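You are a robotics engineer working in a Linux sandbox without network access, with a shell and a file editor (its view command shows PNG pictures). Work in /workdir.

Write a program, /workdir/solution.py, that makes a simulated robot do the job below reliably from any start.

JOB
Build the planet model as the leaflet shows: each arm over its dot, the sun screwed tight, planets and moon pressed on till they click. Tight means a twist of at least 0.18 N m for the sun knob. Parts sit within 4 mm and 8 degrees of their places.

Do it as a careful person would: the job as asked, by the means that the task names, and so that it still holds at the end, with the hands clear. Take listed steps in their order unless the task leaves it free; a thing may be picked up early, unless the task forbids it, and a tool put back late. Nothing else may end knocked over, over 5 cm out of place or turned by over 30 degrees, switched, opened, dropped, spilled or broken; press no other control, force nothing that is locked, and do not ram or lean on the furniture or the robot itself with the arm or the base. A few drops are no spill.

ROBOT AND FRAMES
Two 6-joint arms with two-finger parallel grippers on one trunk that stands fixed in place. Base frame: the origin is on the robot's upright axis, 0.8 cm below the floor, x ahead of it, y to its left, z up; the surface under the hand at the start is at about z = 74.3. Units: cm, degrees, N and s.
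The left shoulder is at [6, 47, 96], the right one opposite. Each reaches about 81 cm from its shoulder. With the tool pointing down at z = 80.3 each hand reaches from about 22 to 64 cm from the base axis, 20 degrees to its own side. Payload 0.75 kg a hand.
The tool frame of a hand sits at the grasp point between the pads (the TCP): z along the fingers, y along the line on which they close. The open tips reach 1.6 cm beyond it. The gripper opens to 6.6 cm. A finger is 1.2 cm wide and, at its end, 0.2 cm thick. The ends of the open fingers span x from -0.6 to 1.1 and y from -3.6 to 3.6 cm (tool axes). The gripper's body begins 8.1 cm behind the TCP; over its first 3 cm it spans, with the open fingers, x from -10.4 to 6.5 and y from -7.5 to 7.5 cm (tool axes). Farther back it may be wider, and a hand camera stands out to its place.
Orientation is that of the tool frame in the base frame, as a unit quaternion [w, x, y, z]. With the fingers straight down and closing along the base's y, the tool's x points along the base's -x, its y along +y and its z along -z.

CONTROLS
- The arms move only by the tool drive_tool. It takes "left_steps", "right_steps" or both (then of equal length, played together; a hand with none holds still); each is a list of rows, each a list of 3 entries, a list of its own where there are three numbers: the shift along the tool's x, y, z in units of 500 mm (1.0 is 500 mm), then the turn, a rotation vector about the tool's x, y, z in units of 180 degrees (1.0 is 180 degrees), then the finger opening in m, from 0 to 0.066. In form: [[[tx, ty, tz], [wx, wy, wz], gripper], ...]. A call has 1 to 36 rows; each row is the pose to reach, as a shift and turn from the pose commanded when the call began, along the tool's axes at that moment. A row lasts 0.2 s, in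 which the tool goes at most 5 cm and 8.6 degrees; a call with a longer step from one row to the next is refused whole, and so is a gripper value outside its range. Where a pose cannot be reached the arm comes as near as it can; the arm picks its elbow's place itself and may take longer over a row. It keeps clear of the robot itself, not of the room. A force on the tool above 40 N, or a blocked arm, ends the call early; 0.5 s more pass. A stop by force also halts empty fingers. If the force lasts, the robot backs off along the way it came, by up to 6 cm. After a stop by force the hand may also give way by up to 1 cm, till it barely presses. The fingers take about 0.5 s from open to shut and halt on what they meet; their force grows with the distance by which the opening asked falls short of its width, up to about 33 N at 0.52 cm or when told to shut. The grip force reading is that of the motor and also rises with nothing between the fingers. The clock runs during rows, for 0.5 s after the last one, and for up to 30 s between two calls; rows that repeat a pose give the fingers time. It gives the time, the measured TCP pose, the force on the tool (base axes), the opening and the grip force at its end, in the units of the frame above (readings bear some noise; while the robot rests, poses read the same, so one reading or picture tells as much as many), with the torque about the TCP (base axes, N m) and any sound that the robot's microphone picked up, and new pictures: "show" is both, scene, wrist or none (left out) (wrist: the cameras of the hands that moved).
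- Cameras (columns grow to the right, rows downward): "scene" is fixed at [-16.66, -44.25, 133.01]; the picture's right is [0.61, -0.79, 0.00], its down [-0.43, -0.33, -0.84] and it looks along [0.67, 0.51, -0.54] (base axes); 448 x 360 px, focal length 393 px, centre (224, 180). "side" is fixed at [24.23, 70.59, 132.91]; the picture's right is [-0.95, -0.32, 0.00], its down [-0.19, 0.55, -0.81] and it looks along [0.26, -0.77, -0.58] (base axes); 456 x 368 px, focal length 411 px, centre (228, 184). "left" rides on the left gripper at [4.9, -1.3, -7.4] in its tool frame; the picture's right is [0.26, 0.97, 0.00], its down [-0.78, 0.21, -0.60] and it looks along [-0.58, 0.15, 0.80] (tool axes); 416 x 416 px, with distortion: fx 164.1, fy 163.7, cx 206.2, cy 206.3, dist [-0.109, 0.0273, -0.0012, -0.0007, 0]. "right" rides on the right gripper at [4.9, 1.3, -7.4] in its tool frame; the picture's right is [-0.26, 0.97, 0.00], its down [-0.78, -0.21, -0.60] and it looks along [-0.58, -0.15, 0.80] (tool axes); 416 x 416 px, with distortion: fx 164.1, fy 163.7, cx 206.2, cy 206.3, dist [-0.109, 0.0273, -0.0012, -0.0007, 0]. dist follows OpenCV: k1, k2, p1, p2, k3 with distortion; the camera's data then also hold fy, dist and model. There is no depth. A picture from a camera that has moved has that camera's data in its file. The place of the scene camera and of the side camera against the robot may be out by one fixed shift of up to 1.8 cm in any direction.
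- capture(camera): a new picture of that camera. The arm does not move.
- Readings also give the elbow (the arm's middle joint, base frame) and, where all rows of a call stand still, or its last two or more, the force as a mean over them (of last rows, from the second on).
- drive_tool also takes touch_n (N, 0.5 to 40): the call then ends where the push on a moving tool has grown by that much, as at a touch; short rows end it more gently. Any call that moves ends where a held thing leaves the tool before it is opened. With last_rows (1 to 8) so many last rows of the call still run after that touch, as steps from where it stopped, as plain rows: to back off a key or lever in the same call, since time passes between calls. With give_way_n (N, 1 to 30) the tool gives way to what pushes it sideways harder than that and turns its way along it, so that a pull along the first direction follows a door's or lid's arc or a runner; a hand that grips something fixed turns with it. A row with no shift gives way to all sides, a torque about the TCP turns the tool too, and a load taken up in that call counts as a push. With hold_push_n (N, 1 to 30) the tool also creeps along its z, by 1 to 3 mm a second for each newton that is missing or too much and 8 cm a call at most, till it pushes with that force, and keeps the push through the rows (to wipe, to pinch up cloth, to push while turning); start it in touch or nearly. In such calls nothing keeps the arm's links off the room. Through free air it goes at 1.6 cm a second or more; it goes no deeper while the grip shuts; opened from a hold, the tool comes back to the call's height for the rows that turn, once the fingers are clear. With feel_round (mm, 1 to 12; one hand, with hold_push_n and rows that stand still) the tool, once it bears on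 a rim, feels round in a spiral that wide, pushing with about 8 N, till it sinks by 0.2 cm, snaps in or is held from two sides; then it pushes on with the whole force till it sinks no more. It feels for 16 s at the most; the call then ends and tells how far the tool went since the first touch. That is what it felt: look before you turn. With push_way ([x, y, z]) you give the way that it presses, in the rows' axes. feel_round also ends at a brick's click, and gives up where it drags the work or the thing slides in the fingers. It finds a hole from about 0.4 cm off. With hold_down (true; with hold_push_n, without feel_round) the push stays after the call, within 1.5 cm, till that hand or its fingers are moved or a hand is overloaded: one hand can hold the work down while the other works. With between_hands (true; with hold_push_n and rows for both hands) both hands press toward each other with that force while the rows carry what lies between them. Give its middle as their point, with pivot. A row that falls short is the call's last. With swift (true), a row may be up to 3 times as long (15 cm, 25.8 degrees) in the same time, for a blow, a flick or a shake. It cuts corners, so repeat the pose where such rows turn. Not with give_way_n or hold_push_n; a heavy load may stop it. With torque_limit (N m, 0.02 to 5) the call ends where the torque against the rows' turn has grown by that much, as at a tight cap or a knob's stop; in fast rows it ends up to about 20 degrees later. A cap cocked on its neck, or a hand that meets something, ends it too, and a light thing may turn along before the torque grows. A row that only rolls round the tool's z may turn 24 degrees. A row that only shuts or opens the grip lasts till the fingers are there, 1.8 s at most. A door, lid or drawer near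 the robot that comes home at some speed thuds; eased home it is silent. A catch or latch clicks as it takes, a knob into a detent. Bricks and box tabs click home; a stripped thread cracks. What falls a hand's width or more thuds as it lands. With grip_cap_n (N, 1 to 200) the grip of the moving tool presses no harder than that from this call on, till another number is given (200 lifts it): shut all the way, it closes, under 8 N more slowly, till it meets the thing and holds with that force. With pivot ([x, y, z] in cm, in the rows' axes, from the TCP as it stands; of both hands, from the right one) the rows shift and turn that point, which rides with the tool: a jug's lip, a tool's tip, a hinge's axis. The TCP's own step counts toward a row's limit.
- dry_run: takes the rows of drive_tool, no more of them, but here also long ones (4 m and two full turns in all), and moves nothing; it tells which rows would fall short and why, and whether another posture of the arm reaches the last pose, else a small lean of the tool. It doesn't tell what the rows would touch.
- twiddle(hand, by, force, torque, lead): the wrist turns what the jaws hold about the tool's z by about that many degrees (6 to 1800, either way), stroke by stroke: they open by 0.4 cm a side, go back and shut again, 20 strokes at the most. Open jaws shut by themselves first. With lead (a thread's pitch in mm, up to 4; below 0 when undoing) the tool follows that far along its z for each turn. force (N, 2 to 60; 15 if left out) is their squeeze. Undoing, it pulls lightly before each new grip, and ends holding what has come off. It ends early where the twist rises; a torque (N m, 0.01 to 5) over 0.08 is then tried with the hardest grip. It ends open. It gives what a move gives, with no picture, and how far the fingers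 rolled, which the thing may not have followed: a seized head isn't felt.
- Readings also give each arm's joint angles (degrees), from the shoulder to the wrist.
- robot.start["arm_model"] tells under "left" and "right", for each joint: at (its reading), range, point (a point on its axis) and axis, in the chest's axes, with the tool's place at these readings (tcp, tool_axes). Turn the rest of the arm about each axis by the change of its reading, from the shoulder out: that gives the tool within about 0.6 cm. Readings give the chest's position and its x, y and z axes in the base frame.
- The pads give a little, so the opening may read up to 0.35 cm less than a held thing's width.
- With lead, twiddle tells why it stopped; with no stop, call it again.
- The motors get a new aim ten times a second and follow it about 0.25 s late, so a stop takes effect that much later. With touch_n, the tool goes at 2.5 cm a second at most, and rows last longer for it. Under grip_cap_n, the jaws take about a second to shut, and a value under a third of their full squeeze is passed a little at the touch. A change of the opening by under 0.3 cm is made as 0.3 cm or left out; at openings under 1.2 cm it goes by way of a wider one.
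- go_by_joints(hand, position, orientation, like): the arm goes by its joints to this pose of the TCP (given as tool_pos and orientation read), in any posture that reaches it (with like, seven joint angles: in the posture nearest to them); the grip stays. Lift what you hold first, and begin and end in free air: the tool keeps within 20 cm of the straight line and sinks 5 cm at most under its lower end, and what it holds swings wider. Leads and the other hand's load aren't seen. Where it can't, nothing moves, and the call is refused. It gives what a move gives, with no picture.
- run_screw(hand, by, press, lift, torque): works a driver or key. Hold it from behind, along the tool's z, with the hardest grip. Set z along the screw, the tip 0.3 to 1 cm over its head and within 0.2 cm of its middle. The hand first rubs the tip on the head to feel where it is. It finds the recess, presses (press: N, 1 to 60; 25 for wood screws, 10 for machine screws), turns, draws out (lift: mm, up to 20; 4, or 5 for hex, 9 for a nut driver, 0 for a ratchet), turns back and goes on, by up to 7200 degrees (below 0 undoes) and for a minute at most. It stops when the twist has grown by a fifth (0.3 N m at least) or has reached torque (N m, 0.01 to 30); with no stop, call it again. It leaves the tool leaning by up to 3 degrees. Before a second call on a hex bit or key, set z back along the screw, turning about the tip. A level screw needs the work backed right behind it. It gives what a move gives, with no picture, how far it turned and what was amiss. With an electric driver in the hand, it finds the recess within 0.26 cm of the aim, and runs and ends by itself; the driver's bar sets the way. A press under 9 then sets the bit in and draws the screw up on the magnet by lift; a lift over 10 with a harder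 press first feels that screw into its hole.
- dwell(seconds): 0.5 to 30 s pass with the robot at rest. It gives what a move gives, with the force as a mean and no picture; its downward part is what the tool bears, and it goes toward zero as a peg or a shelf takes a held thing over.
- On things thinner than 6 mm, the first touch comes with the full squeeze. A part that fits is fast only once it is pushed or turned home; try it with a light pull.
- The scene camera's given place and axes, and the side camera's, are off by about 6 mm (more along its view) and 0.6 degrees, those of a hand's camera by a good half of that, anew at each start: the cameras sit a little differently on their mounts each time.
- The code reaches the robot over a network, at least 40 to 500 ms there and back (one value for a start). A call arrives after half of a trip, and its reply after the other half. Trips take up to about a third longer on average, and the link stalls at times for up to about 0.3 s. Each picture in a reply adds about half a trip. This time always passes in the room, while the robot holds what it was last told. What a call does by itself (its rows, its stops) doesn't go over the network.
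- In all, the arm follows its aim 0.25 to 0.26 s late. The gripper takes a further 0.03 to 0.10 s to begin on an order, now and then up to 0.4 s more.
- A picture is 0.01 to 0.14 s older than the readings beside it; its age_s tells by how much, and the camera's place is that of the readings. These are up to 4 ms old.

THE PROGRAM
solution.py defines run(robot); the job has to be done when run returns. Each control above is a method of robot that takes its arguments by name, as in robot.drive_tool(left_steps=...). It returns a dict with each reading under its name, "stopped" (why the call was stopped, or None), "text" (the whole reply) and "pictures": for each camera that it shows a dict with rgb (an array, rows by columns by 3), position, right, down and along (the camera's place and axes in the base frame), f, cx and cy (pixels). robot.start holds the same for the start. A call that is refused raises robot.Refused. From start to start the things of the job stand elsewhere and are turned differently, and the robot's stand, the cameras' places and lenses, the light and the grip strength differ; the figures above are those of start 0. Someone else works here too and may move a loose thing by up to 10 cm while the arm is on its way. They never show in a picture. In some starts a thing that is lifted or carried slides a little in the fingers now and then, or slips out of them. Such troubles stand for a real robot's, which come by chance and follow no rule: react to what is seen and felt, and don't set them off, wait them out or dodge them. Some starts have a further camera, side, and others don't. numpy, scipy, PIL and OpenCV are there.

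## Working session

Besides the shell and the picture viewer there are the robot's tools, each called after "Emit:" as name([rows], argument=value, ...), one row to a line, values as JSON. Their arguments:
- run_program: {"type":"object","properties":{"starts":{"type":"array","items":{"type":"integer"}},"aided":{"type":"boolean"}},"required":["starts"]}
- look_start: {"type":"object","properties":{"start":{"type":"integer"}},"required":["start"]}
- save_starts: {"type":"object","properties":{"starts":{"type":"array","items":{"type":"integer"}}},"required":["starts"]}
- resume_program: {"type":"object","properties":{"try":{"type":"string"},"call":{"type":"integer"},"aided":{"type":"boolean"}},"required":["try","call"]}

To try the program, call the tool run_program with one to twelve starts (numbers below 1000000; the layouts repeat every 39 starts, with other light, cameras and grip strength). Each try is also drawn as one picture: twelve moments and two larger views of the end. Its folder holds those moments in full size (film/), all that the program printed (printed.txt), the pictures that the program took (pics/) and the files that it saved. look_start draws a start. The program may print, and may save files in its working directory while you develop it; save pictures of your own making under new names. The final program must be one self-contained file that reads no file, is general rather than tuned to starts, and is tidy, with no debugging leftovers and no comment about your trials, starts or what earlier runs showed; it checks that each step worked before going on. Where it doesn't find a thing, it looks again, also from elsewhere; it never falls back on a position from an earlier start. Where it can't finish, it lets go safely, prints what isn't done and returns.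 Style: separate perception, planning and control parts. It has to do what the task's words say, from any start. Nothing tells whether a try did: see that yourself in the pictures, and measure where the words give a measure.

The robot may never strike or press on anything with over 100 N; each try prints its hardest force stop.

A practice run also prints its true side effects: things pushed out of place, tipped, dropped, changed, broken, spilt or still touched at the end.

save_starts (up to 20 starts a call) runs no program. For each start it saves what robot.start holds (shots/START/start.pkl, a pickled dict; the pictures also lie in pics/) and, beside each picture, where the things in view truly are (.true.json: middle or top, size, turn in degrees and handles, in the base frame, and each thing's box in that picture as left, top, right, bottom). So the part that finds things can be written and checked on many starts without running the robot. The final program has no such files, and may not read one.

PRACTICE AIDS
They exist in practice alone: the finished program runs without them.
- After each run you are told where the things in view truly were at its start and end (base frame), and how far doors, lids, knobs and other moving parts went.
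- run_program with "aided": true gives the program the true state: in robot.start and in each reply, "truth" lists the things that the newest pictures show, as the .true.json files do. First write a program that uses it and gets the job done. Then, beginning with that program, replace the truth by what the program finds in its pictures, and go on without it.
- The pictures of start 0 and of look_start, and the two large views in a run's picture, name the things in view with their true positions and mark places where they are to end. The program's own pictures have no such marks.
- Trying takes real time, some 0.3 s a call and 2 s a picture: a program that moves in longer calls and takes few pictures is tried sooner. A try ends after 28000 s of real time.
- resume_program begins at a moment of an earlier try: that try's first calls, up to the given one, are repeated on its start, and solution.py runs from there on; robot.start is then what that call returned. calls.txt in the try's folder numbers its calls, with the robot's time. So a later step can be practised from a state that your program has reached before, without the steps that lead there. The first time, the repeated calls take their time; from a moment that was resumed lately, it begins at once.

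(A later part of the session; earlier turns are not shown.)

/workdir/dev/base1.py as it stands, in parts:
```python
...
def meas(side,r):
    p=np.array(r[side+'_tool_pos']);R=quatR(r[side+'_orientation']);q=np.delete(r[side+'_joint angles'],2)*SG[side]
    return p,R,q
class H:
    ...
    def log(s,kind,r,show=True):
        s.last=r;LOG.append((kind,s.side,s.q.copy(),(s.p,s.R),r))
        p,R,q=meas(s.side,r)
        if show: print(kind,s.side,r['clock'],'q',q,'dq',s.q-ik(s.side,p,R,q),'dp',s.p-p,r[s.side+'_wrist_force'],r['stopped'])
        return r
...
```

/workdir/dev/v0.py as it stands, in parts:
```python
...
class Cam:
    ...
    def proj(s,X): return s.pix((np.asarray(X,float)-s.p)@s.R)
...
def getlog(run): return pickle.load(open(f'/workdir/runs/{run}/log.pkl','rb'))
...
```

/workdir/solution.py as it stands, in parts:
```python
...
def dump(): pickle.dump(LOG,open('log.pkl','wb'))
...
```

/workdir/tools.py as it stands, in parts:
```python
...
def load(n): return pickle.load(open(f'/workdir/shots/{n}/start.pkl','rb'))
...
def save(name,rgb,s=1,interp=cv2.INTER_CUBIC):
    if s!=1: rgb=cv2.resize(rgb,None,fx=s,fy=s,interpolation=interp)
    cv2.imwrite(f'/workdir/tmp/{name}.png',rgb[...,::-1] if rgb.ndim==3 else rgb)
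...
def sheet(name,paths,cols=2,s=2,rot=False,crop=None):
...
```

```bash
cd /workdir/dev; cat > t3.py <<'EOF'
from v0 import *
from base1 import *
L=getlog('006_start0')
E=[e for e in L if e[0]=='cap']
ims=[]
for i in (0,4,5):
    e=E[i];ims.append(e[4]['pictures']['right']['rgb'][::-1,::-1][90:416,45:371])
s=load(0)
M=np.max([e[4]['pictures']['left']['rgb'] for e in getlog('005_start0') if e[0]=='cap' and e[1]=='left'][:21],0)
ims.append(E[2][4]['pictures']['scene']['rgb'][:326,:326]);ims.append(E[3][4]['pictures']['side']['rgb'][:326,130:456]);ims.append(M[90:416,45:371])
sheet('a',[((i/255)**0.55*255).astype('u1') for i in ims],cols=3,s=1.6)
EOF
python3 t3.py
```

```text
(no output)
```

View /workdir/tmp/a.png

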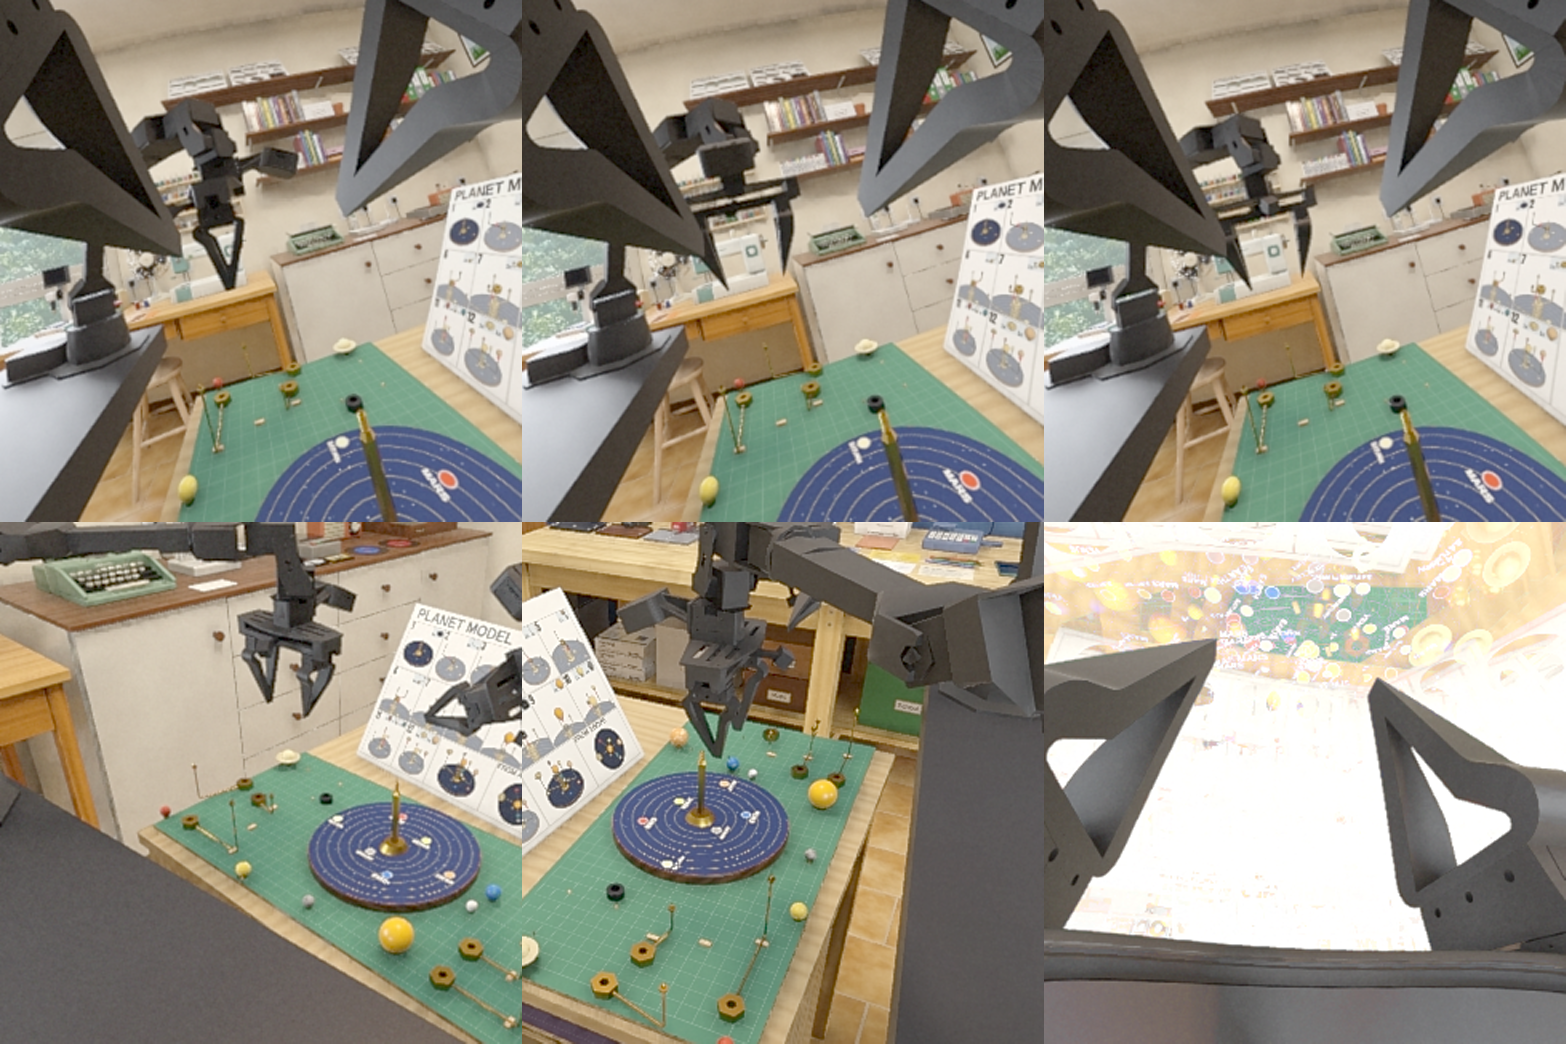

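```bash
cd /workdir/dev; cat > t8.py <<'EOF'
from v0 import *
from base1 import *
ims=[]
for n,side,off in ((0,'left',[0.66,0.08,-0.32]),(14,'right',[-0.11,-0.15,0.36])):
    E=[e for e in getlog(f'005_start{n}') if e[0]=='cap' and e[1]==side]
    M=np.mean([e[4]['pictures'][side]['rgb'] for e in E[:21]],0)
    cs=[]
    for e in E:
        c=Cam(e[4]['pictures'][side]);p,R,q=meas(side,e[3]);cs.append((R.T@(c.p-p),R.T@c.R))
    c.p=np.mean([x[0] for x in cs],0);c.R=Rot.from_matrix([x[1] for x in cs]).mean().as_matrix();print(c.p.round(3).tolist(),c.R.round(4).tolist(),[e[3][side+'_width'] for e in E[20:]]);c.p=c.p+off
    M=(np.clip(M/120,0,1)**0.7*255).astype('u1')
    for y in (-3.3,3.3):
        Z,X=np.meshgrid(np.arange(-6.5,2.5,0.0125),np.arange(-2.5,3,0.0125),indexing='ij');uv=c.proj(np.stack([X,X*0+y,Z],-1)).astype('f');im=cv2.remap(M,uv[...,0],uv[...,1],cv2.INTER_CUBIC)
        for x in range(-2,3):
            for z in range(-6,3): cv2.circle(im,(int((x+2.5)*80),int((z+6.5)*80)),4 if x==z==0 else 1,(255,0,0),-1)
        ims.append(im)
save('a',np.hstack(ims))
EOF
python3 t8.py
```

```text
[4.815, -1.247, -7.455] [[0.2556, -0.7758, -0.5769], [0.9668, 0.2051, 0.1525], [0.0, -0.5967, 0.8024]] [6.6, 5.01, 3.5, 2.0, 0.0, 6.55]
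[4.855, 1.255, -7.425] [[-0.2565, -0.7751, -0.5775], [0.9665, -0.2063, -0.1525], [-0.0009, -0.5973, 0.8021]] [6.6, 5.0, 3.5, 2.01, 0.0, 6.6]
```

View /workdir/tmp/a.png

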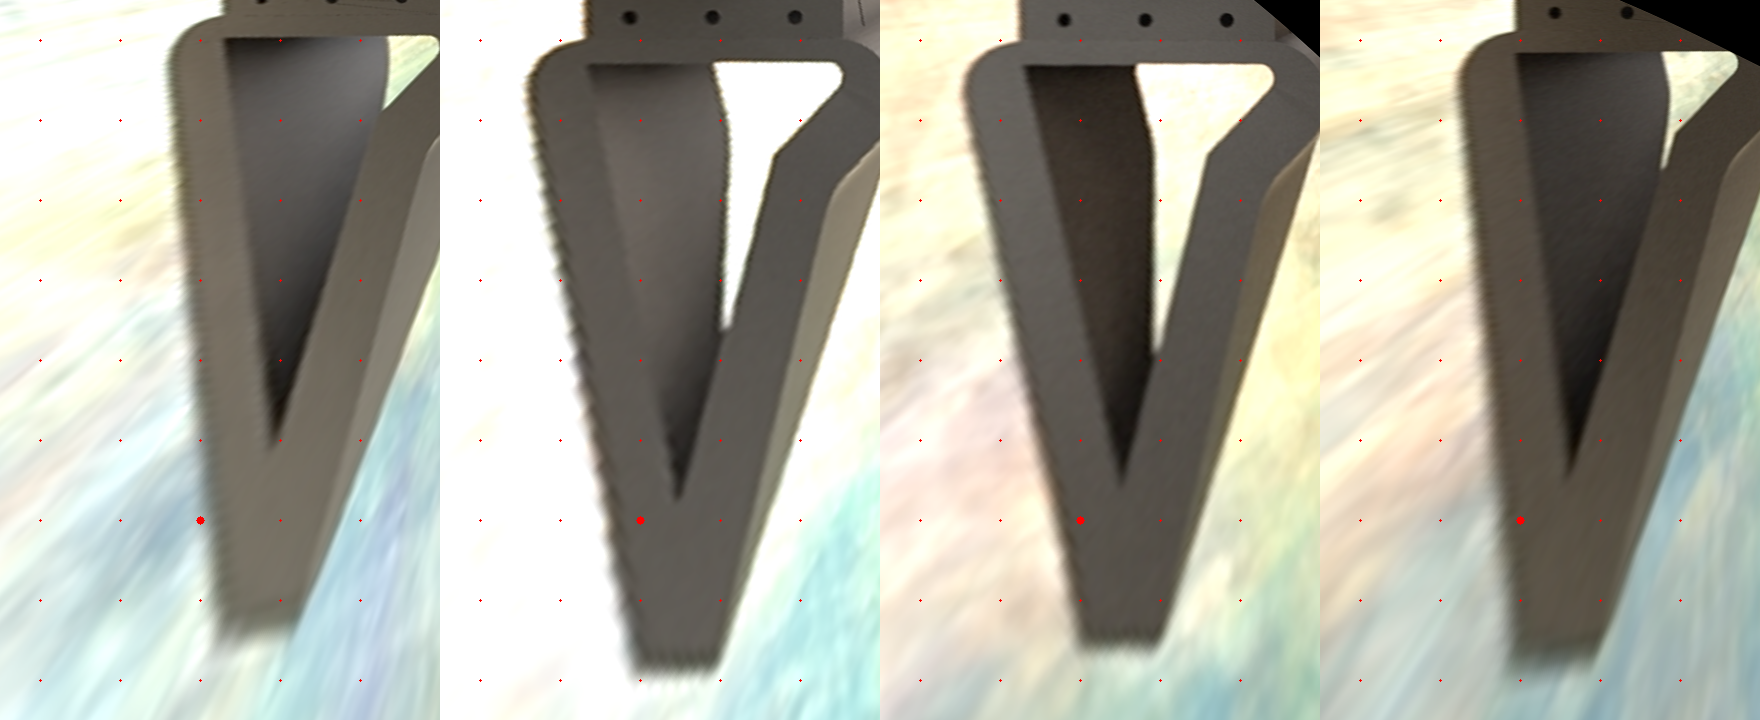

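```bash
cd /workdir/dev; cat > t9.py <<'EOF'
from v0 import *
from base1 import *
np.set_printoptions(precision=3,suppress=True,linewidth=190)
V=[];X0=[]
for n,side,off in ((0,'left',[0.5,-0.1,-0.32]),(14,'left',[0.5,-0.37,-0.29]),(14,'right',[-0.3,-0.15,0.36]),(0,'right',[0,0,0])):
    E=[e for e in getlog(f'005_start{n}') if e[0]=='cap' and e[1]==side]
    M=np.mean([e[4]['pictures'][side]['rgb'] for e in E[:21]],0)
    cs=[]
    for e in E:
        c=Cam(e[4]['pictures'][side]);p,R,q=meas(side,e[3]);cs.append((R.T@(c.p-p),R.T@c.R))
    c.p0=np.mean([x[0] for x in cs],0);c.R0=Rot.from_matrix([x[1] for x in cs]).mean().as_matrix();c.c=c.c-0.4
    V.append((len(X0),c,6.6,M))
    for e in E[21:24]: V.append((len(X0),c,e[3][side+'_width'],e[4]['pictures'][side]['rgb']))
    X0.append(np.r_[off,0,0,0])
g0=np.array([-1.15,0.85,0.15,2.3,1.6,-5.75,0,0])
def pts(g,w,far):
    P=[]
    for s in(-1,1):
        segs=[([-0.1,g[6],1.6],[g[0],g[7],-5.2],14),([g[3],g[4],-4],[g[1],g[2],1.6],14)]
        if s==far: segs+=[([g[1],g[6],1.6],[-0.1,g[6],1.6],3)]+([([1.5,g[7],g[5]],[2.2,g[7],g[5]],4)] if w>6 else [])
        if w<4: segs=segs[1:2]
        for a,b,n in segs:
            a,b=np.array(a),np.array(b);t=np.linspace(0.3 if a[2]==-4 or n==3 else .05,0.7 if n==3 else 0.93,n)[:,None]
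            Q=np.stack([a+(b-a)*t,a+(b-a)*(t+0.01*s)],1);Q[...,1]=s*(Q[...,1]+w/2);P.append(Q)
    return np.concatenate(P)
def proj(x,v):
    i,c,w,M=v;m=x[8+6*i:14+6*i];c.p=c.p0+m[:3];c.R=Rot.from_rotvec(np.radians(m[3:])).as_matrix()@c.R0
    uv=c.proj(pts(x[:8],w,-np.sign(c.p0[1])));t=uv[:,1]-uv[:,0];t/=np.linalg.norm(t,axis=1)[:,None];return uv[:,0],t[:,::-1]*[1,-1]
x=np.r_[g0,np.ravel(X0)];xi=x.copy()
for rng in (14,14,10,8,6,4,3,3):
    T=[]
    for v in V:
        uv,n=proj(x,v);s=np.arange(-rng,rng+.01,.125);S=(uv[:,None]+n[:,None]*s[:,None]).astype('f');I=cv2.remap(np.log(v[3].astype('f').mean(-1)+60),S[...,0],S[...,1],cv2.INTER_CUBIC)
        d=np.abs(ndi.gaussian_filter1d(I,6,axis=1,order=1));T.append((uv+n*s[d.argmax(1)][:,None],n))
    def res(x): return np.r_[np.concatenate([((proj(x,v)[0]-t)*n).sum(1)*(1 if v[2]>6 else .5) for v,(t,n) in zip(V,T)]),(x-xi)/np.r_[[1]*8,([3]*3+[0.5]*3)*4]]
    s=least_squares(res,x,loss='cauchy',f_scale=rng/6);x=s.x
print(np.median(abs(s.fun)),x[:8]);print(x[8:].reshape(-1,6))
ims=[]
for v in V[::4]:
    im=cv2.resize(v[3].astype('u1'),None,fx=2,fy=2)
    for p in proj(x,v)[0]: cv2.circle(im,tuple(np.round(p*2+.5).astype(int).tolist()),1,(255,0,0),-1)
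    ims.append(im[280:720,100:760])
sheet('a',ims,2,1)
EOF
python3 t9.py
```

```text
0.0586401340466716 [-2.545  0.836  0.244  1.976  2.661 -5.533 -0.012  0.663]
[[ 0.54   0.102 -0.447 -0.08   0.004 -0.067]
 [ 0.62  -0.384 -0.308 -0.049  0.118 -0.016]
 [-0.191 -0.146  0.31  -0.109  0.044  0.108]
 [ 0.48   0.017 -0.149 -0.458 -0.075  0.094]]
```

View /workdir/tmp/a.png

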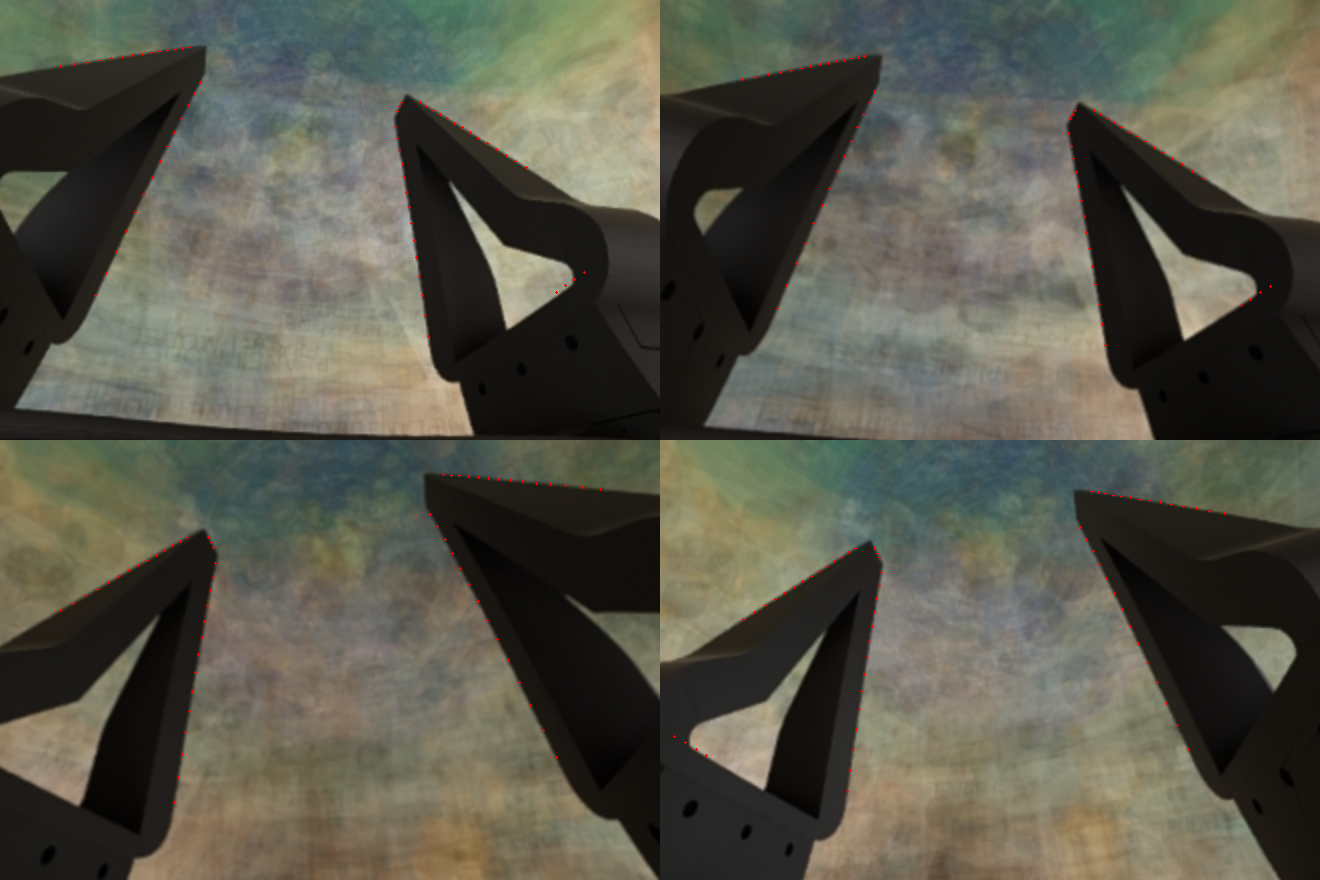

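```bash
mkdir -p /workdir/src; cd /workdir/src; cat > a_head.py <<'EOF'
"""Build the planet model: six arms on the hexagonal post, the collar, the sun and the balls.

The joint readings are only roughly true, so every hand picture is located against the
grid of the cutting mat and the rings of the dial, and these fixes calibrate the arms as
the work goes on. Poses are 4 x 4 matrices in the mat's frame (z = 0 on its top); units
are cm, degrees and N.

The file has five parts: the kit, geometry, perception, planning and control.
"""
from collections import namedtuple
from itertools import product

import cv2
import numpy as np
from scipy import ndimage
from scipy.spatial.transform import Rotation

EOF
cat > b_kit.py <<'EOF'
# ======================================================================================
# The kit
# ======================================================================================

GRID_PITCH = 2.033
DIAL_RADIUS, DIAL_TOP, DOT_RADIUS = 12.8, 1.645, 0.72
RING_RADII = np.array([11.585, 9.985, 8.385, 6.785, 5.185, 3.785])

EOF
cat > c_geom.py <<'EOF'

# ======================================================================================
# Geometry
# ======================================================================================

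X, Y, Z = np.eye(3)


def turn(vector):
    """The rotation matrix of a rotation vector in degrees."""
    return cv2.Rodrigues(np.radians(np.asarray(vector, float)))[0]


def turn_vector(matrix):
    return np.degrees(Rotation.from_matrix(matrix).as_rotvec())


def pose(position=(0, 0, 0), rotation=np.eye(3)):
    result = np.eye(4)
    result[:3, :3], result[:3, 3] = rotation, position
    return result


def inverse(frame):
    return pose(-frame[:3, 3] @ frame[:3, :3], frame[:3, :3].T)


def apply(frame, points):
    return np.asarray(points, float) @ frame[:3, :3].T + frame[:3, 3]


def shifted(frame, shift):
    return pose(frame[:3, 3] + shift, frame[:3, :3])


def nudged(frame, step):
    """The frame after a shift and a turn about its own origin, both in the outer axes."""
    return pose(frame[:3, 3] + step[:3], turn(step[3:6]) @ frame[:3, :3])


def difference(goal, frame):
    """The step that nudges frame onto goal."""
    return np.r_[goal[:3, 3] - frame[:3, 3], turn_vector(goal[:3, :3] @ frame[:3, :3].T)]


def length(vectors):
    return np.linalg.norm(vectors, axis=-1)


def unit(vectors):
    return vectors / np.maximum(length(vectors), 1e-9)[..., None]


def wrap(value, period=360.0):
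    return (value + period / 2) % period - period / 2


def bearing(vector):
    return np.degrees(np.arctan2(vector[1], vector[0]))


def spoke(angles):
    """Level unit vectors at these bearings."""
    angles = np.radians(angles)
    return np.stack([np.cos(angles), np.sin(angles), np.zeros_like(angles)], -1)


def robust_weights(errors, scale):
    return 1 / (1 + (errors / scale) ** 2) ** 2


class Linkage:
    """The nominal kinematics of one arm; joints are signed like those of the right arm."""

    def __init__(self, model, chest):
        moving = [0, 1, 3, 4, 5, 6]
        points, at = np.array(model["point"]), model["at"]
        mirror = np.sign(model["axis"][0][2])
        self.signs = np.array([mirror, 1, 1, mirror, 1, mirror])
        self.limits = np.sort(np.array(model["range"])[moving] * self.signs[:, None])
        self.shoulder = points[1] + chest
        self.upper = length(points[3] - points[1])
        self.fore = length(points[5] - points[3])
        self.tool = length(model["tcp"] - points[5])
        self.crook = np.degrees(np.arccos(unit(points[3] - points[1])[2])) - at[1]

    def chain(self, joints):
        """Shoulder, elbow and wrist, the six joint axes, and the tool's pose."""
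        waist = turn(Z * joints[0])
        forearm = waist @ turn(Y * (joints[1] + joints[2]))
        elbow = self.shoulder + waist @ turn(Y * (joints[1] + self.crook))[:, 2] * self.upper
        wrist = elbow + forearm[:, 2] * self.fore
        rolled = forearm @ turn(Z * joints[3])
        tool = rolled @ turn(Y * joints[4]) @ turn(Z * joints[5])
        pivots = np.array([self.shoulder, self.shoulder, elbow, wrist, wrist, wrist])
        axes = np.array([Z, waist[:, 1], waist[:, 1], forearm[:, 2], rolled[:, 1], tool[:, 2]])
        return pivots, axes, pose(wrist + tool[:, 2] * self.tool, tool)

    def forward(self, joints):
        return self.chain(joints)[2]

    def solve(self, tool):
        """The joints with the elbow up and the wrist bent down; None if out of reach."""
        wrist = tool[:3, 3] - tool[:3, 2] * self.tool - self.shoulder
        cosine = (wrist @ wrist - self.upper ** 2 - self.fore ** 2) / (2 * self.upper * self.fore)
        if abs(cosine) > 1:
            return None
        bend = np.arccos(cosine)
        lift = (np.arctan2(length(wrist[:2]), wrist[2])
                - np.arctan2(self.fore * np.sin(bend), self.upper + self.fore * cosine))
        rest = (turn(Z * bearing(wrist)) @ turn(Y * np.degrees(lift + bend))).T @ tool[:3, :3]
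        return np.array([bearing(wrist), np.degrees(lift) - self.crook,
                         np.degrees(bend) + self.crook, bearing(rest[:, 2]),
                         np.degrees(np.arccos(np.clip(rest[2, 2], -1, 1))),
                         bearing(rest[2] * [-1, 1, 0])])

    def torques(self, joints, force):
        """The joint torques (N m) with which the tool exerts a force."""
        pivots, axes, tool = self.chain(joints)
        return (np.cross(tool[:3, 3] - pivots, force) * axes).sum(1) / 100

    def weight(self, joints):
        """Roughly the torques (N m) that the arm's own weight puts on the joints."""
        pivots, axes, tool = self.chain(joints)
        loads = ((0.3 * pivots[1] + 0.7 * pivots[2], 2), (0.4 * pivots[2] + 0.6 * pivots[3], 3),
                 (apply(tool, [-1.5, 0, -11]), 6))
        total = np.zeros(6)
        for centre, carried_by in loads:
            lever = centre - pivots
            total[:carried_by] += (lever[:, 0] * axes[:, 1] - lever[:, 1] * axes[:, 0])[:carried_by]
        return 0.077 * total

EOF
cat > d_view.py <<'EOF'

# ======================================================================================
# Perception: where the hand is
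# ======================================================================================

# Cross-sections of a finger: z, least and greatest x, inner and outer y beyond the opening.
FINGER = np.array([[-8.1, -2.4, 2.4, 0.7, 3.0],
                   [-6.0, -2.6, 2.8, 0.7, 3.0],
                   [-5.2, -2.55, 2.8, 0.66, 3.0],
                   [-4.0, -2.11, 1.98, 0.54, 2.66],
                   [1.6, -0.1, 0.84, -0.01, 0.24]])


def finger_section(z):
    return [np.interp(z, FINGER[:, 0], column) for column in FINGER.T[1:]]


def finger_corners(z, width, side):
    """The four corners of a finger's cross-section, in the tool's frame."""
    near, far, inner, outer = finger_section(z)
    return np.array([[x, side * (y + width / 2), z] for x in (near, far) for y in (inner, outer)])


class View:
    """A picture, its lens and the pose of its camera."""

    def __init__(self, picture):
        self.rgb = np.asarray(picture["rgb"], np.float32)
        self.focal = np.array([picture["f"], picture.get("fy", picture["f"])])
        self.centre = np.array([picture["cx"], picture["cy"]]) - 0.35
        self.distortion = np.array(picture.get("dist", np.zeros(5)), float)
        axes = np.array([picture["right"], picture["down"], picture["along"]]).T
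        self.pose = pose(picture["position"], Rotation.from_matrix(axes).as_matrix())
        self.clear = np.ones(self.rgb.shape[:2], np.uint8)

    @property
    def position(self):
        return self.pose[:3, 3]

    def project(self, points):
        local = apply(inverse(self.pose), points)
        x, y = np.moveaxis(np.clip(local[..., :2] / np.maximum(local[..., 2:], 1e-3), -4, 4), -1, 0)
        k1, k2, p1, p2, k3 = self.distortion
        r = x * x + y * y
        gain = 1 + r * (k1 + r * (k2 + r * k3))
        bent = np.stack([x * gain + 2 * p1 * x * y + p2 * (r + 2 * x * x),
                         y * gain + 2 * p2 * x * y + p1 * (r + 2 * y * y)], -1)
        return bent * self.focal + self.centre

    def rays(self, pixels):
        """The sight lines of pixels (n x 2), in the camera's axes."""
        if not len(pixels):
            return np.zeros((0, 3))
        flat = cv2.undistortPointsIter(((pixels - self.centre) / self.focal)[:, None], np.eye(3),
                                       self.distortion, None, None, (cv2.TERM_CRITERIA_COUNT, 20, 0))
        return np.c_[flat[:, 0], np.ones(len(flat))]

    def on_level(self, rays, height):
        """Where sight lines meet a level plane."""
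        ways = rays @ self.pose[:3, :3].T
        return self.position + ways * (height - self.position[2]) / np.minimum(ways[..., 2:], -1e-3)

    def sample(self, pixels, image=None):
        image = self.rgb if image is None else image
        pixels = np.asarray(pixels, np.float32)
        count = pixels.size // 2
        table = np.resize(pixels, (count // 1024 + 1, 1024, 2))
        values = cv2.remap(image, table, None, cv2.INTER_LINEAR)
        return values.reshape(-1, *image.shape[2:])[:count].reshape(pixels.shape[:-1] + image.shape[2:])

    def shows(self, pixels):
        """Whether pixels lie in the picture and are not covered by the gripper."""
        return self.sample(pixels, self.clear) > 0

    def mask_gripper(self, tool, width):
        levels = np.arange(-8.1, 1.7, 0.485)
        for side, (low, high) in product((-1, 1), zip(levels, levels[1:])):
            corners = np.r_[finger_corners(low, width, side), finger_corners(high, width, side)]
            outline = np.round(self.project(apply(tool, corners))).astype(np.int32)
            cv2.fillConvexPoly(self.clear, cv2.convexHull(outline), 0)
        self.clear[int(self.project(apply(tool, [-2.6, 0, -6.5]))[1]):] = 0
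        self.clear = cv2.erode(self.clear, np.ones((3, 3)), borderValue=0)


def fit_mount(view, width):
    """The camera's pose on the gripper, from the long edges of the two fingers.

    view shows the mean of several pictures, and its pose is the nominal one in the
    tool's frame.
    """
    edges = []
    for side in (-1, 1):
        for corner, top, way in ((0, -4.7, -1), (3, -2.3, 1)):
            edges += [[finger_corners(z + 0.05 * k * side * way, width, side)[corner] for k in (0, 1)]
                      for z in np.linspace(top, 1.2, 14)]
    edges = np.array(edges)
    grey = np.log(view.rgb.mean(-1) + 60)

    def contrast(shifts, blur):
        pixels = view.project(edges - shifts[:, None, None])
        across = unit(pixels[:, :, 1] - pixels[:, :, 0])[..., ::-1] * [blur, -blur]
        image = cv2.GaussianBlur(grey, (0, 0), blur)
        steps = view.sample(pixels[:, :, 0] - across, image) - view.sample(pixels[:, :, 0] + across, image)
        return np.tanh(steps / 0.3).mean(1)

    shift = np.zeros(3)
    for step, count, blur in ((0.15, 9, 3.0), (0.05, 4, 1.5), (0.015, 4, 1.0)):
        shifts = shift + step * np.array(list(product(range(-count, count + 1), repeat=3)))
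        shift = shifts[contrast(shifts, blur).argmax()]
    return shifted(view.pose, shift)


def mat_mask(rgb):
    red, green, blue = np.moveaxis(cv2.GaussianBlur(rgb, (0, 0), 0.8) + 4, -1, 0)
    return (green > 1.2 * red) & (green > 1.1 * blue) & (blue > 0.42 * green) & (green > 25)


def dial_mask(rgb):
    red, green, blue = np.moveaxis(cv2.medianBlur(rgb, 5) + 4, -1, 0)
    return (blue > 1.25 * red) & (blue > 1.3 * green) & (blue > 35)


def printed_lines(view, ground, margin, strength):
    """Points of thin bright lines on a ground: sight lines through each point, through a
    pixel along its line and through a pixel across it (3 x n x 3)."""
    ground = cv2.morphologyEx(ground.astype(np.uint8), cv2.MORPH_CLOSE, np.ones((5, 5)))
    ground = cv2.erode(ground, np.ones((margin, margin))) > 0
    grey = np.log(view.rgb.sum(-1) + 20)
    dx, dy, xx, xy, yy = (ndimage.gaussian_filter(grey, 1.1, order=order)
                          for order in ((0, 1), (1, 0), (0, 2), (1, 1), (2, 0)))
    spread = np.hypot((xx - yy) / 2, xy)
    across, along = (xx + yy) / 2 - spread, (xx + yy) / 2 + spread
    weight = np.maximum(-across, 0) * ground
    angle = 0.5 * np.arctan2(cv2.GaussianBlur(-2 * xy * weight, (0, 0), 2),
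                             cv2.GaussianBlur((yy - xx) * weight, (0, 0), 2))
    nx, ny = np.cos(angle), np.sin(angle)
    bend = xx * nx * nx + 2 * xy * nx * ny + yy * ny * ny
    offset = -(dx * nx + dy * ny) / np.minimum(bend, -1e-6)
    found = (ground & (bend < -strength) & (np.abs(along) < -0.5 * across)
             & (np.abs(offset) * np.maximum(np.abs(nx), np.abs(ny)) < 0.55))
    normals = np.stack([nx[found], ny[found]], -1)
    pixels = np.argwhere(found)[:, ::-1] + normals * offset[found][:, None]
    rays = np.array([view.rays(pixels + step) for step in (0, normals[:, ::-1] * [1, -1], normals)])
    return rays[:, unit(rays[0]) @ view.pose[2, :3] < -0.3]


def acquire_grid(view, lines):
    """Correct a rough camera pose by the grid, up to a shift by whole cells."""
    planes, rotation = unit(np.cross(lines[0], lines[1])), view.pose[:3, :3]
    for scale in (0.3, 0.2, 0.15, 0.12, 0.08, 0.05, 0.03, 0.03, 0.02, 0.02):
        normals = planes @ rotation.T
        runs = np.abs(normals[:, :2]).argmin(1)
        errors = np.choose(runs, normals.T[:2])
        slopes = np.cross(normals, np.eye(3)[runs])
        weighted = slopes.T * robust_weights(errors, scale)
        step = np.linalg.solve(weighted @ slopes + np.eye(3), weighted @ errors)
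        rotation = turn(-np.degrees(step)) @ rotation
    ways = lines[0] @ rotation.T
    heights = np.maximum(view.position[2] + np.linspace(-4, 4, 240), 0.7 * view.position[2])
    waves = []
    for axis in (0, 1):
        crossing = ways[(runs != axis) & (np.abs(errors) < 0.08)]
        reach = np.outer(heights, crossing[:, axis] / -crossing[:, 2])
        waves.append(np.exp(2j * np.pi * reach / GRID_PITCH).sum(1))
    best = np.abs(waves).sum(0).argmax()
    phase = -np.angle(waves)[:, best] * GRID_PITCH / (2 * np.pi)
    place = view.position[:2] + wrap(phase - view.position[:2], GRID_PITCH)
    view.pose = pose(np.r_[place, heights[best]], rotation)


def vote_dial_centre(view, rings):
    """The common centre of the dial's rings, or None."""
    points, along, _ = view.on_level(rings, DIAL_TOP)
    inward = np.cross(unit(along - points), Z)
    votes = (points + inward * np.r_[RING_RADII, -RING_RADII][:, None, None]).reshape(-1, 3)
    bins = [middle + np.arange(-50, 50, 0.2) for middle in view.position[:2]]
    count = cv2.GaussianBlur(np.histogram2d(votes[:, 0], votes[:, 1], bins)[0], (0, 0), 1.5)
    row, column = np.unravel_index(count.argmax(), count.shape)
    return np.array([bins[0][row], bins[1][column]]) + 0.1 if count.max() > 5 else None


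def line_errors(view, lines, centre=None):
    """How many pixels line points miss the grid by, or the rings about centre; also the
    slopes of that against the camera's pose (6) and the centre (2)."""
    points, along, across = view.on_level(lines, 0.0 if centre is None else DIAL_TOP)
    if centre is None:
        normals = np.eye(3)[np.abs(along - points)[:, :2].argmin(1)]
        misses = wrap((points * normals).sum(1), GRID_PITCH)
    else:
        radial = points - np.r_[centre, DIAL_TOP]
        normals, radii = unit(radial), length(radial)
        misses = radii - RING_RADII[np.abs(radii[:, None] - RING_RADII).argmin(1)]
    pixel = np.maximum(np.abs(((across - points) * normals).sum(1)), 0.06)
    sights = points - view.position
    slopes = normals - np.outer((normals * sights).sum(1) / sights[:, 2], Z)
    slopes = np.c_[slopes, np.radians(np.cross(sights, slopes)), -normals[:, :2] * (centre is not None)]
    usable = (np.abs((unit(along - points) * normals).sum(1)) < 0.25) & (pixel < 0.35)
    return (misses / pixel)[usable], (slopes / pixel[:, None])[usable]


def refine_on_lines(view, spread, grid, rings, centre):
    """Fit the camera's pose, known to the covariance spread, and the dial's centre.

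    Gives the centre, the picture's information on the pose, and how many points lie on
    the grid and on the rings.
    """
    guess, prior = view.pose, np.eye(8)
    prior[:6, :6] = np.linalg.inv(spread)
    for scale in (4, 3, 2, 1.5, 1, 0.8, 0.6, 0.6):
        sets = line_errors(view, grid), line_errors(view, rings, centre)
        information, pull = np.zeros((8, 8)), prior @ np.r_[difference(view.pose, guess), 0, 0]
        for (errors, slopes), trust in zip(sets, (0.15, 0.6)):
            weighted = slopes.T * robust_weights(errors, scale) * trust
            information += weighted @ slopes
            pull += weighted @ errors
        step = -np.linalg.solve(information + prior, pull)
        view.pose, centre = nudged(view.pose, step), centre + step[6:]
    shared = information[:6, 6:] @ np.linalg.solve(information[6:, 6:] + np.eye(2), information[6:, :6])
    return centre, information[:6, :6] - shared, [(np.abs(errors) < 0.6).sum() for errors, _ in sets]


Fix = namedtuple("Fix", "information centre")


def locate(view, spread, centre):
    """Set view.pose from the printed lines; centre is where the dial was last seen.

    Gives a Fix, whose centre is None if the dial is not in view, or None on failure.
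    """
    grid = printed_lines(view, mat_mask(view.rgb), 7, 0.006)
    rings = printed_lines(view, dial_mask(view.rgb), 3, 0.03)
    guess, unsure = view.pose, np.trace(spread[:2, :2]) > 0.3 ** 2
    for afresh in (True,) if unsure or centre is None else (False, True):
        view.pose, start = guess, centre
        if afresh and grid.shape[1] > 400:
            acquire_grid(view, grid)
        voted = vote_dial_centre(view, rings)
        if voted is not None and unsure and centre is not None:
            cells = np.round((centre - voted) / GRID_PITCH) * GRID_PITCH
            view.pose, start = shifted(view.pose, np.r_[cells, 0]), voted + cells
        elif voted is not None and (centre is None or length(voted - centre) > 0.4):
            start = voted
        elif unsure or centre is None:
            break
        found, information, (on_grid, on_rings) = refine_on_lines(view, 4 * spread, grid, rings, start)
        dial_seen = on_rings > max(250, 0.4 * rings.shape[1])
        if on_grid > max(200, 0.3 * grid.shape[1]) or (dial_seen and grid.shape[1] < 600):
            return Fix(information, found if dial_seen else None)
    view.pose = guess
    return None


class Calibration:
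    """A Kalman filter for how joint readings map to the gripper's true pose on the mat.

    The state: the robot's place (6), the joints' offsets (6), their sag under weight (6),
    their scale errors (6) and the seat of the gripper on the wrist (6).
    """

    PRIOR = np.r_[[3, 3, 2, 0.3, 0.3, 8], [1, 1.5, 1.5, 3, 3, 4], [0, 0.15, 0.3, 0.4, 0.4, 0],
                  [0.008] * 6, [0.6] * 3, [0.4] * 3]
    DRIFT = np.r_[[0.05] * 3, [0] * 3, [0.04] * 3, [0.12] * 3, [0] * 18]
    NOISE = np.r_[[0.015] * 3, [0.04] * 3]

    def __init__(self, linkage, stand):
        self.linkage, self.stand = linkage, stand
        self.state, self.covariance = np.zeros(30), np.diag(self.PRIOR ** 2)
        self.last_joints = None

    def base(self):
        """The pose of the robot's base frame."""
        return nudged(self.stand, self.state[:6])

    def joint_errors(self, joints, state, weight=None):
        weight = self.linkage.weight(joints) if weight is None else weight
        return state[6:12] + state[12:18] * weight + state[18:24] * joints

    def tool(self, joints, state=None, weight=None):
        state = self.state if state is None else state
        wrist = self.linkage.forward(joints + self.joint_errors(joints, state, weight))
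        return nudged(self.stand, state[:6]) @ wrist @ nudged(pose(), state[24:])

    def joints(self, tool):
        """The readings at which the gripper truly has this pose, or None."""
        true = self.linkage.solve(inverse(self.base()) @ tool @ inverse(nudged(pose(), self.state[24:])))
        if true is None:
            return None
        weight = self.linkage.weight(true - self.state[6:12])
        return (true - self.state[6:12] - self.state[12:18] * weight) / (1 + self.state[18:24])

    def slopes(self, joints, mount, state):
        weight = self.linkage.weight(joints)
        camera = self.tool(joints, state, weight) @ mount
        return camera, np.array([difference(self.tool(joints, state + 1e-4 * step, weight) @ mount, camera)
                                 for step in np.eye(30)]).T / 1e-4

    def predict(self, joints, mount):
        """The camera's likely pose and the covariance of that."""
        if self.last_joints is not None:
            travel = min(np.abs(joints - self.last_joints).sum() / 60, 1.0)
            self.covariance = self.covariance + np.diag(self.DRIFT ** 2) * (0.15 + travel)
        self.last_joints = joints
        camera, slopes = self.slopes(joints, mount, self.state)
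        return camera, slopes @ self.covariance @ slopes.T

    def correct(self, joints, mount, seen, information):
        noise = np.linalg.inv(information + 1e-3 * np.eye(6)) + np.diag(self.NOISE ** 2)
        state = self.state
        for _ in range(3):
            camera, slopes = self.slopes(joints, mount, state)
            gain = self.covariance @ slopes.T @ np.linalg.inv(slopes @ self.covariance @ slopes.T + noise)
            state = self.state + gain @ (difference(seen, camera) + slopes @ (state - self.state))
        self.state, self.covariance = state, self.covariance - gain @ slopes @ self.covariance

    def reseat(self, old_mount, new_mount):
        """Keep the camera's pose as it is while its place on the gripper is revised."""
        seat = nudged(pose(), self.state[24:]) @ old_mount @ inverse(new_mount)
        self.state[24:] = difference(seat, pose())

EOF
cat > g_hand.py <<'EOF'

# ======================================================================================
# Control: one hand
# ======================================================================================

class Setback(Exception):
    """A step did not work; it may be tried again."""


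class Hand:
    """Drives one arm in joint space, making up for the sag and the friction of its joints."""

    FRICTION = np.array([0.16, 0.85, 0.45, 0.3, 0.2, 0.3])
    SAG = np.array([0, -0.16, -0.16, 0, 0, 0])
    COMPLIANCE = np.array([0.28, 0.28, 0.28, 1.0, 1.0, 2.0])

    def __init__(self, robot, side, stand):
        self.robot, self.side = robot, side
        self.sign = 1 if side == "left" else -1
        self.linkage = Linkage(robot.start["arm_model"][side], np.round(robot.start["chest position"], 1))
        self.calibration = Calibration(self.linkage, stand)
        self.read(robot.start)
        self.command, self.opening = self.joints, self.width
        self.mount = inverse(self.linkage.forward(self.joints)) @ View(robot.start["pictures"][side]).pose
        self.friction, self.bias = self.FRICTION.copy(), np.zeros(6)
        self.in_step = False

    def read(self, reply):
        def reading(name):
            return reply[f"{self.side}_{name}"]

        self.reply, self.width, self.force = reply, reading("width"), np.array(reading("wrist_force"))
        self.joints = np.delete(reading("joint angles"), 2) * self.linkage.signs
        tool = pose(reading("tool_pos"), Rotation.from_quat(np.roll(reading("orientation"), -1)).as_matrix())
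        finer = self.linkage.solve(tool)
        if finer is not None and np.abs(finer - self.joints).max() < 1.5:
            self.joints = finer

    @property
    def tool(self):
        """The gripper's true pose on the mat."""
        return self.calibration.tool(self.joints)

    def jump(self, joints):
        """Go to joints by an absolute order, after which the commanded pose is known."""
        goal = self.linkage.forward(joints)
        self.read(self.robot.go_by_joints(
            hand=self.side, position=goal[:3, 3].tolist(),
            orientation=np.roll(Rotation.from_matrix(goal[:3, :3]).as_quat(), 1).tolist(),
            like=np.insert(joints * self.linkage.signs, 2, 0).tolist()))
        self.command, self.in_step = joints, not self.reply["stopped"]

    def send(self, commands, **options):
        """Play joint commands, one a row."""
        for first in range(0, len(commands), 36):
            batch = commands[first:first + 36]
            origin = inverse(self.linkage.forward(self.command))
            steps = [origin @ self.linkage.forward(command) for command in batch]
            rows = [[(step[:3, 3] / 50).tolist(), (turn_vector(step[:3, :3]) / 180).tolist(),
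                     min(float(self.opening) / 100, 0.066)] for step in steps]
            self.read(self.robot.drive_tool(**{f"{self.side}_steps": rows}, **options))
            self.command = batch[-1]
            if self.reply["stopped"]:
                self.command, self.in_step = self.joints, False
                raise Setback(self.reply["stopped"])

    def idle_command(self, joints):
        """The command at which the joints rest here without straining against friction."""
        return joints + self.SAG * self.linkage.weight(joints) + self.bias

    def follow(self, path, pace=3.0):
        """Run through a path of joint values, at most pace cm a row."""
        points = [self.joints]
        for goal in path:
            start = points[-1]
            marks = [self.linkage.forward(joints) for joints in np.linspace(start, goal, 7)]
            steps = np.array([difference(b, a) for a, b in zip(marks, marks[1:])])
            rows = max(6 * length(steps[:, :3]).max() / pace, length(steps[:, 3:]).max(),
                       np.abs(goal - start).max() / 10)
            points += list(np.linspace(start, goal, int(rows) + 2)[1:])
        strain = np.clip((self.command - self.idle_command(self.joints)) / self.friction, -1, 1)
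        commands = []
        for before, joints in zip(points, points[1:]):
            strain = np.clip(strain + (joints - before) / 0.06, -1, 1)
            commands.append(self.idle_command(joints) + strain * self.friction)
        self.send(self.eased(commands))

    def eased(self, commands):
        """The commands, with rows put in where a step would be too long for one row."""
        result = [self.command]
        for command in commands:
            step = difference(self.linkage.forward(command), self.linkage.forward(result[-1]))
            rows = int(max(length(step[:3]) / 4.5, length(step[3:]) / 7.5)) + 1
            result += list(np.linspace(result[-1], command, rows + 1)[1:])
        return result[1:]

    def set_opening(self, opening, **options):
        self.opening = opening
        self.send([self.command] * 2, **options)

    def picture(self):
        return View(self.robot.capture(camera=self.side)["pictures"][self.side])

EOF
cd /workdir; cat > dev/rec.py <<'EOF'

# ---- development recorder ----
import pickle as _pk, time as _time
np.set_printoptions(precision=2, suppress=True, linewidth=170)
class _Rec:
    def __init__(s, robot): s._r = robot; s.start = robot.start; s.Refused = robot.Refused; s.log = [('start', {}, robot.start)]
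    def __getattr__(s, name):
        def f(**k):
            try: r = getattr(s._r, name)(**k)
            except s.Refused as e: s.log.append((name, k, str(e))); raise
            s.log.append((name, k, r)); return r
        return f
_run = run
def run(robot):
    global REC
    REC = _Rec(robot); t = _time.time()
    try: _run(REC)
    finally:
        _pk.dump(REC.log, open('log.pkl', 'wb')); print('real', round(_time.time() - t), 'cpu', round(_time.process_time())); print(' ' * 2600)
EOF
cat > dev/x_survey.py <<'EOF'
def aim(h,lean): return turn(Z*h)@turn(Y*(180-lean))@turn(Z*180)
def run(robot):
    stand=pose([-50,0,-74.3]);H=[Hand(robot,s,stand) for s in('left','right')];centre=None
    for h in H: h.jump(h.linkage.solve(pose([38,h.sign*32,102],aim(180,0))))
    for h in H:
        s=h.sign;V=[];home=h.command
        for i,(x,y,z,hd,lean) in enumerate([(-6,14,24,180,0),(-8,24,20,180,0),(-4,26,20,135,0),(0,28,18,90,0),(5,18,19,90,-10),(-10,6,20,100,-10),(-10,20,18,225,0),(3,30,18,270,0)]):
            c=np.zeros(2) if centre is None else centre
            T=pose([x+c[0],s*y+c[1],z],aim(hd*s,lean));q=h.calibration.joints(T)
            while q is None or q[2]<30: T=shifted(T,[-1,s,0]);q=h.calibration.joints(T)
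            h.follow([q]);v=h.picture();v.pose,sp=h.calibration.predict(h.joints,h.mount);g=v.pose
            fix=locate(v,sp,centre);V.append(v)
            print(h.side,i,h.joints-q,np.sqrt(np.diag(sp))[:3],difference(v.pose,g),None if fix is None else ('c',fix.centre))
            if fix is not None:
                h.calibration.correct(h.joints,h.mount,v.pose,fix.information)
                if fix.centre is not None: centre=fix.centre
        m=View(robot.start['pictures'][h.side]);m.rgb=np.mean([v.rgb for v in V],0);m.pose=h.mount
        new=fit_mount(m,h.width);print('mount',new[:3,3]-h.mount[:3,3],h.calibration.state[24:],h.calibration.state[:12])
        h.follow([home])
EOF
cat src/a_head.py src/b_kit.py src/c_geom.py src/d_view.py src/g_hand.py dev/x_survey.py dev/rec.py > solution.py
```

```text
(no output)
```

Emit:
run_program(starts=[6])

```text
start 6: the program ran to its end; ended at 58 s after 36 calls; force stops 0; side effects: none; picture: runs/007_start6/film.png
truly, at the start (base frame, cm): star dial middle [50.0, -4.9, 80.2], turned -90.0 degrees; saturn arm middle [34.5, 18.6, 78.8], turned -90.0 degrees; jupiter arm middle [32.4, -2.2, 78.0], turned 107.0 degrees; mars arm middle [40.4, 16.2, 77.6], turned -104.0 degrees; earth arm middle [35.3, -31.0, 76.7], turned 93.0 degrees; venus arm middle [46.5, 19.9, 76.3], turned -90.0 degrees; mercury arm middle [46.4, -32.8, 75.6], turned -141.0 degrees; spacer collar middle [58.5, 13.1, 74.5], turned 40.0 degrees; saturn ball middle [59.1, 20.0, 75.4], turned -19.0 degrees; jupiter ball middle [74.6, -34.0, 74.5], turned -73.0 degrees; mars ball middle [45.2, 27.7, 74.9], turned -151.0 degrees; earth ball middle [53.7, -34.4, 75.1], turned 111.0 degrees; moon ball middle [44.8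, -25.1, 74.7], turned -101.0 degrees; venus ball middle [29.4, 14.2, 74.3], turned -56.0 degrees; mercury ball middle [56.1, -24.9, 74.8], turned 150.0 degrees; sun knob middle [33.1, -21.8, 76.1], turned 88.0 degrees
truly, at the end (base frame, cm): star dial middle [50.0, -4.9, 80.2], turned -90.0 degrees; saturn arm middle [34.5, 18.6, 78.8], turned -90.0 degrees; jupiter arm middle [32.4, -2.2, 78.0], turned 107.0 degrees; mars arm middle [40.4, 16.2, 77.6], turned -104.0 degrees; earth arm middle [35.3, -31.0, 76.7], turned 93.0 degrees; venus arm middle [46.5, 19.9, 76.3], turned -90.0 degrees; mercury arm middle [46.4, -32.8, 75.6], turned -141.0 degrees; spacer collar middle [58.5, 13.1, 74.5], turned 40.0 degrees; saturn ball middle [59.1, 20.0, 75.4], turned -19.0 degrees; jupiter ball middle [74.6, -34.0, 74.5], turned -73.0 degrees; mars ball middle [45.2, 27.7, 74.9], turned -151.0 degrees; earth ball middle [53.7, -34.4, 75.1], turned 111.0 degrees; moon ball middle [44.8, -25.1, 74.7], turned -101.0 degrees; venus ball middle [29.4, 14.2, 74.3], turned -56.0 degrees; mercury ball middle [56.1, -24.9, 74.8], turned 150.0 degrees; sun knob middle [33.1, -21.8, 76.1], turned 88.0 degrees
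```

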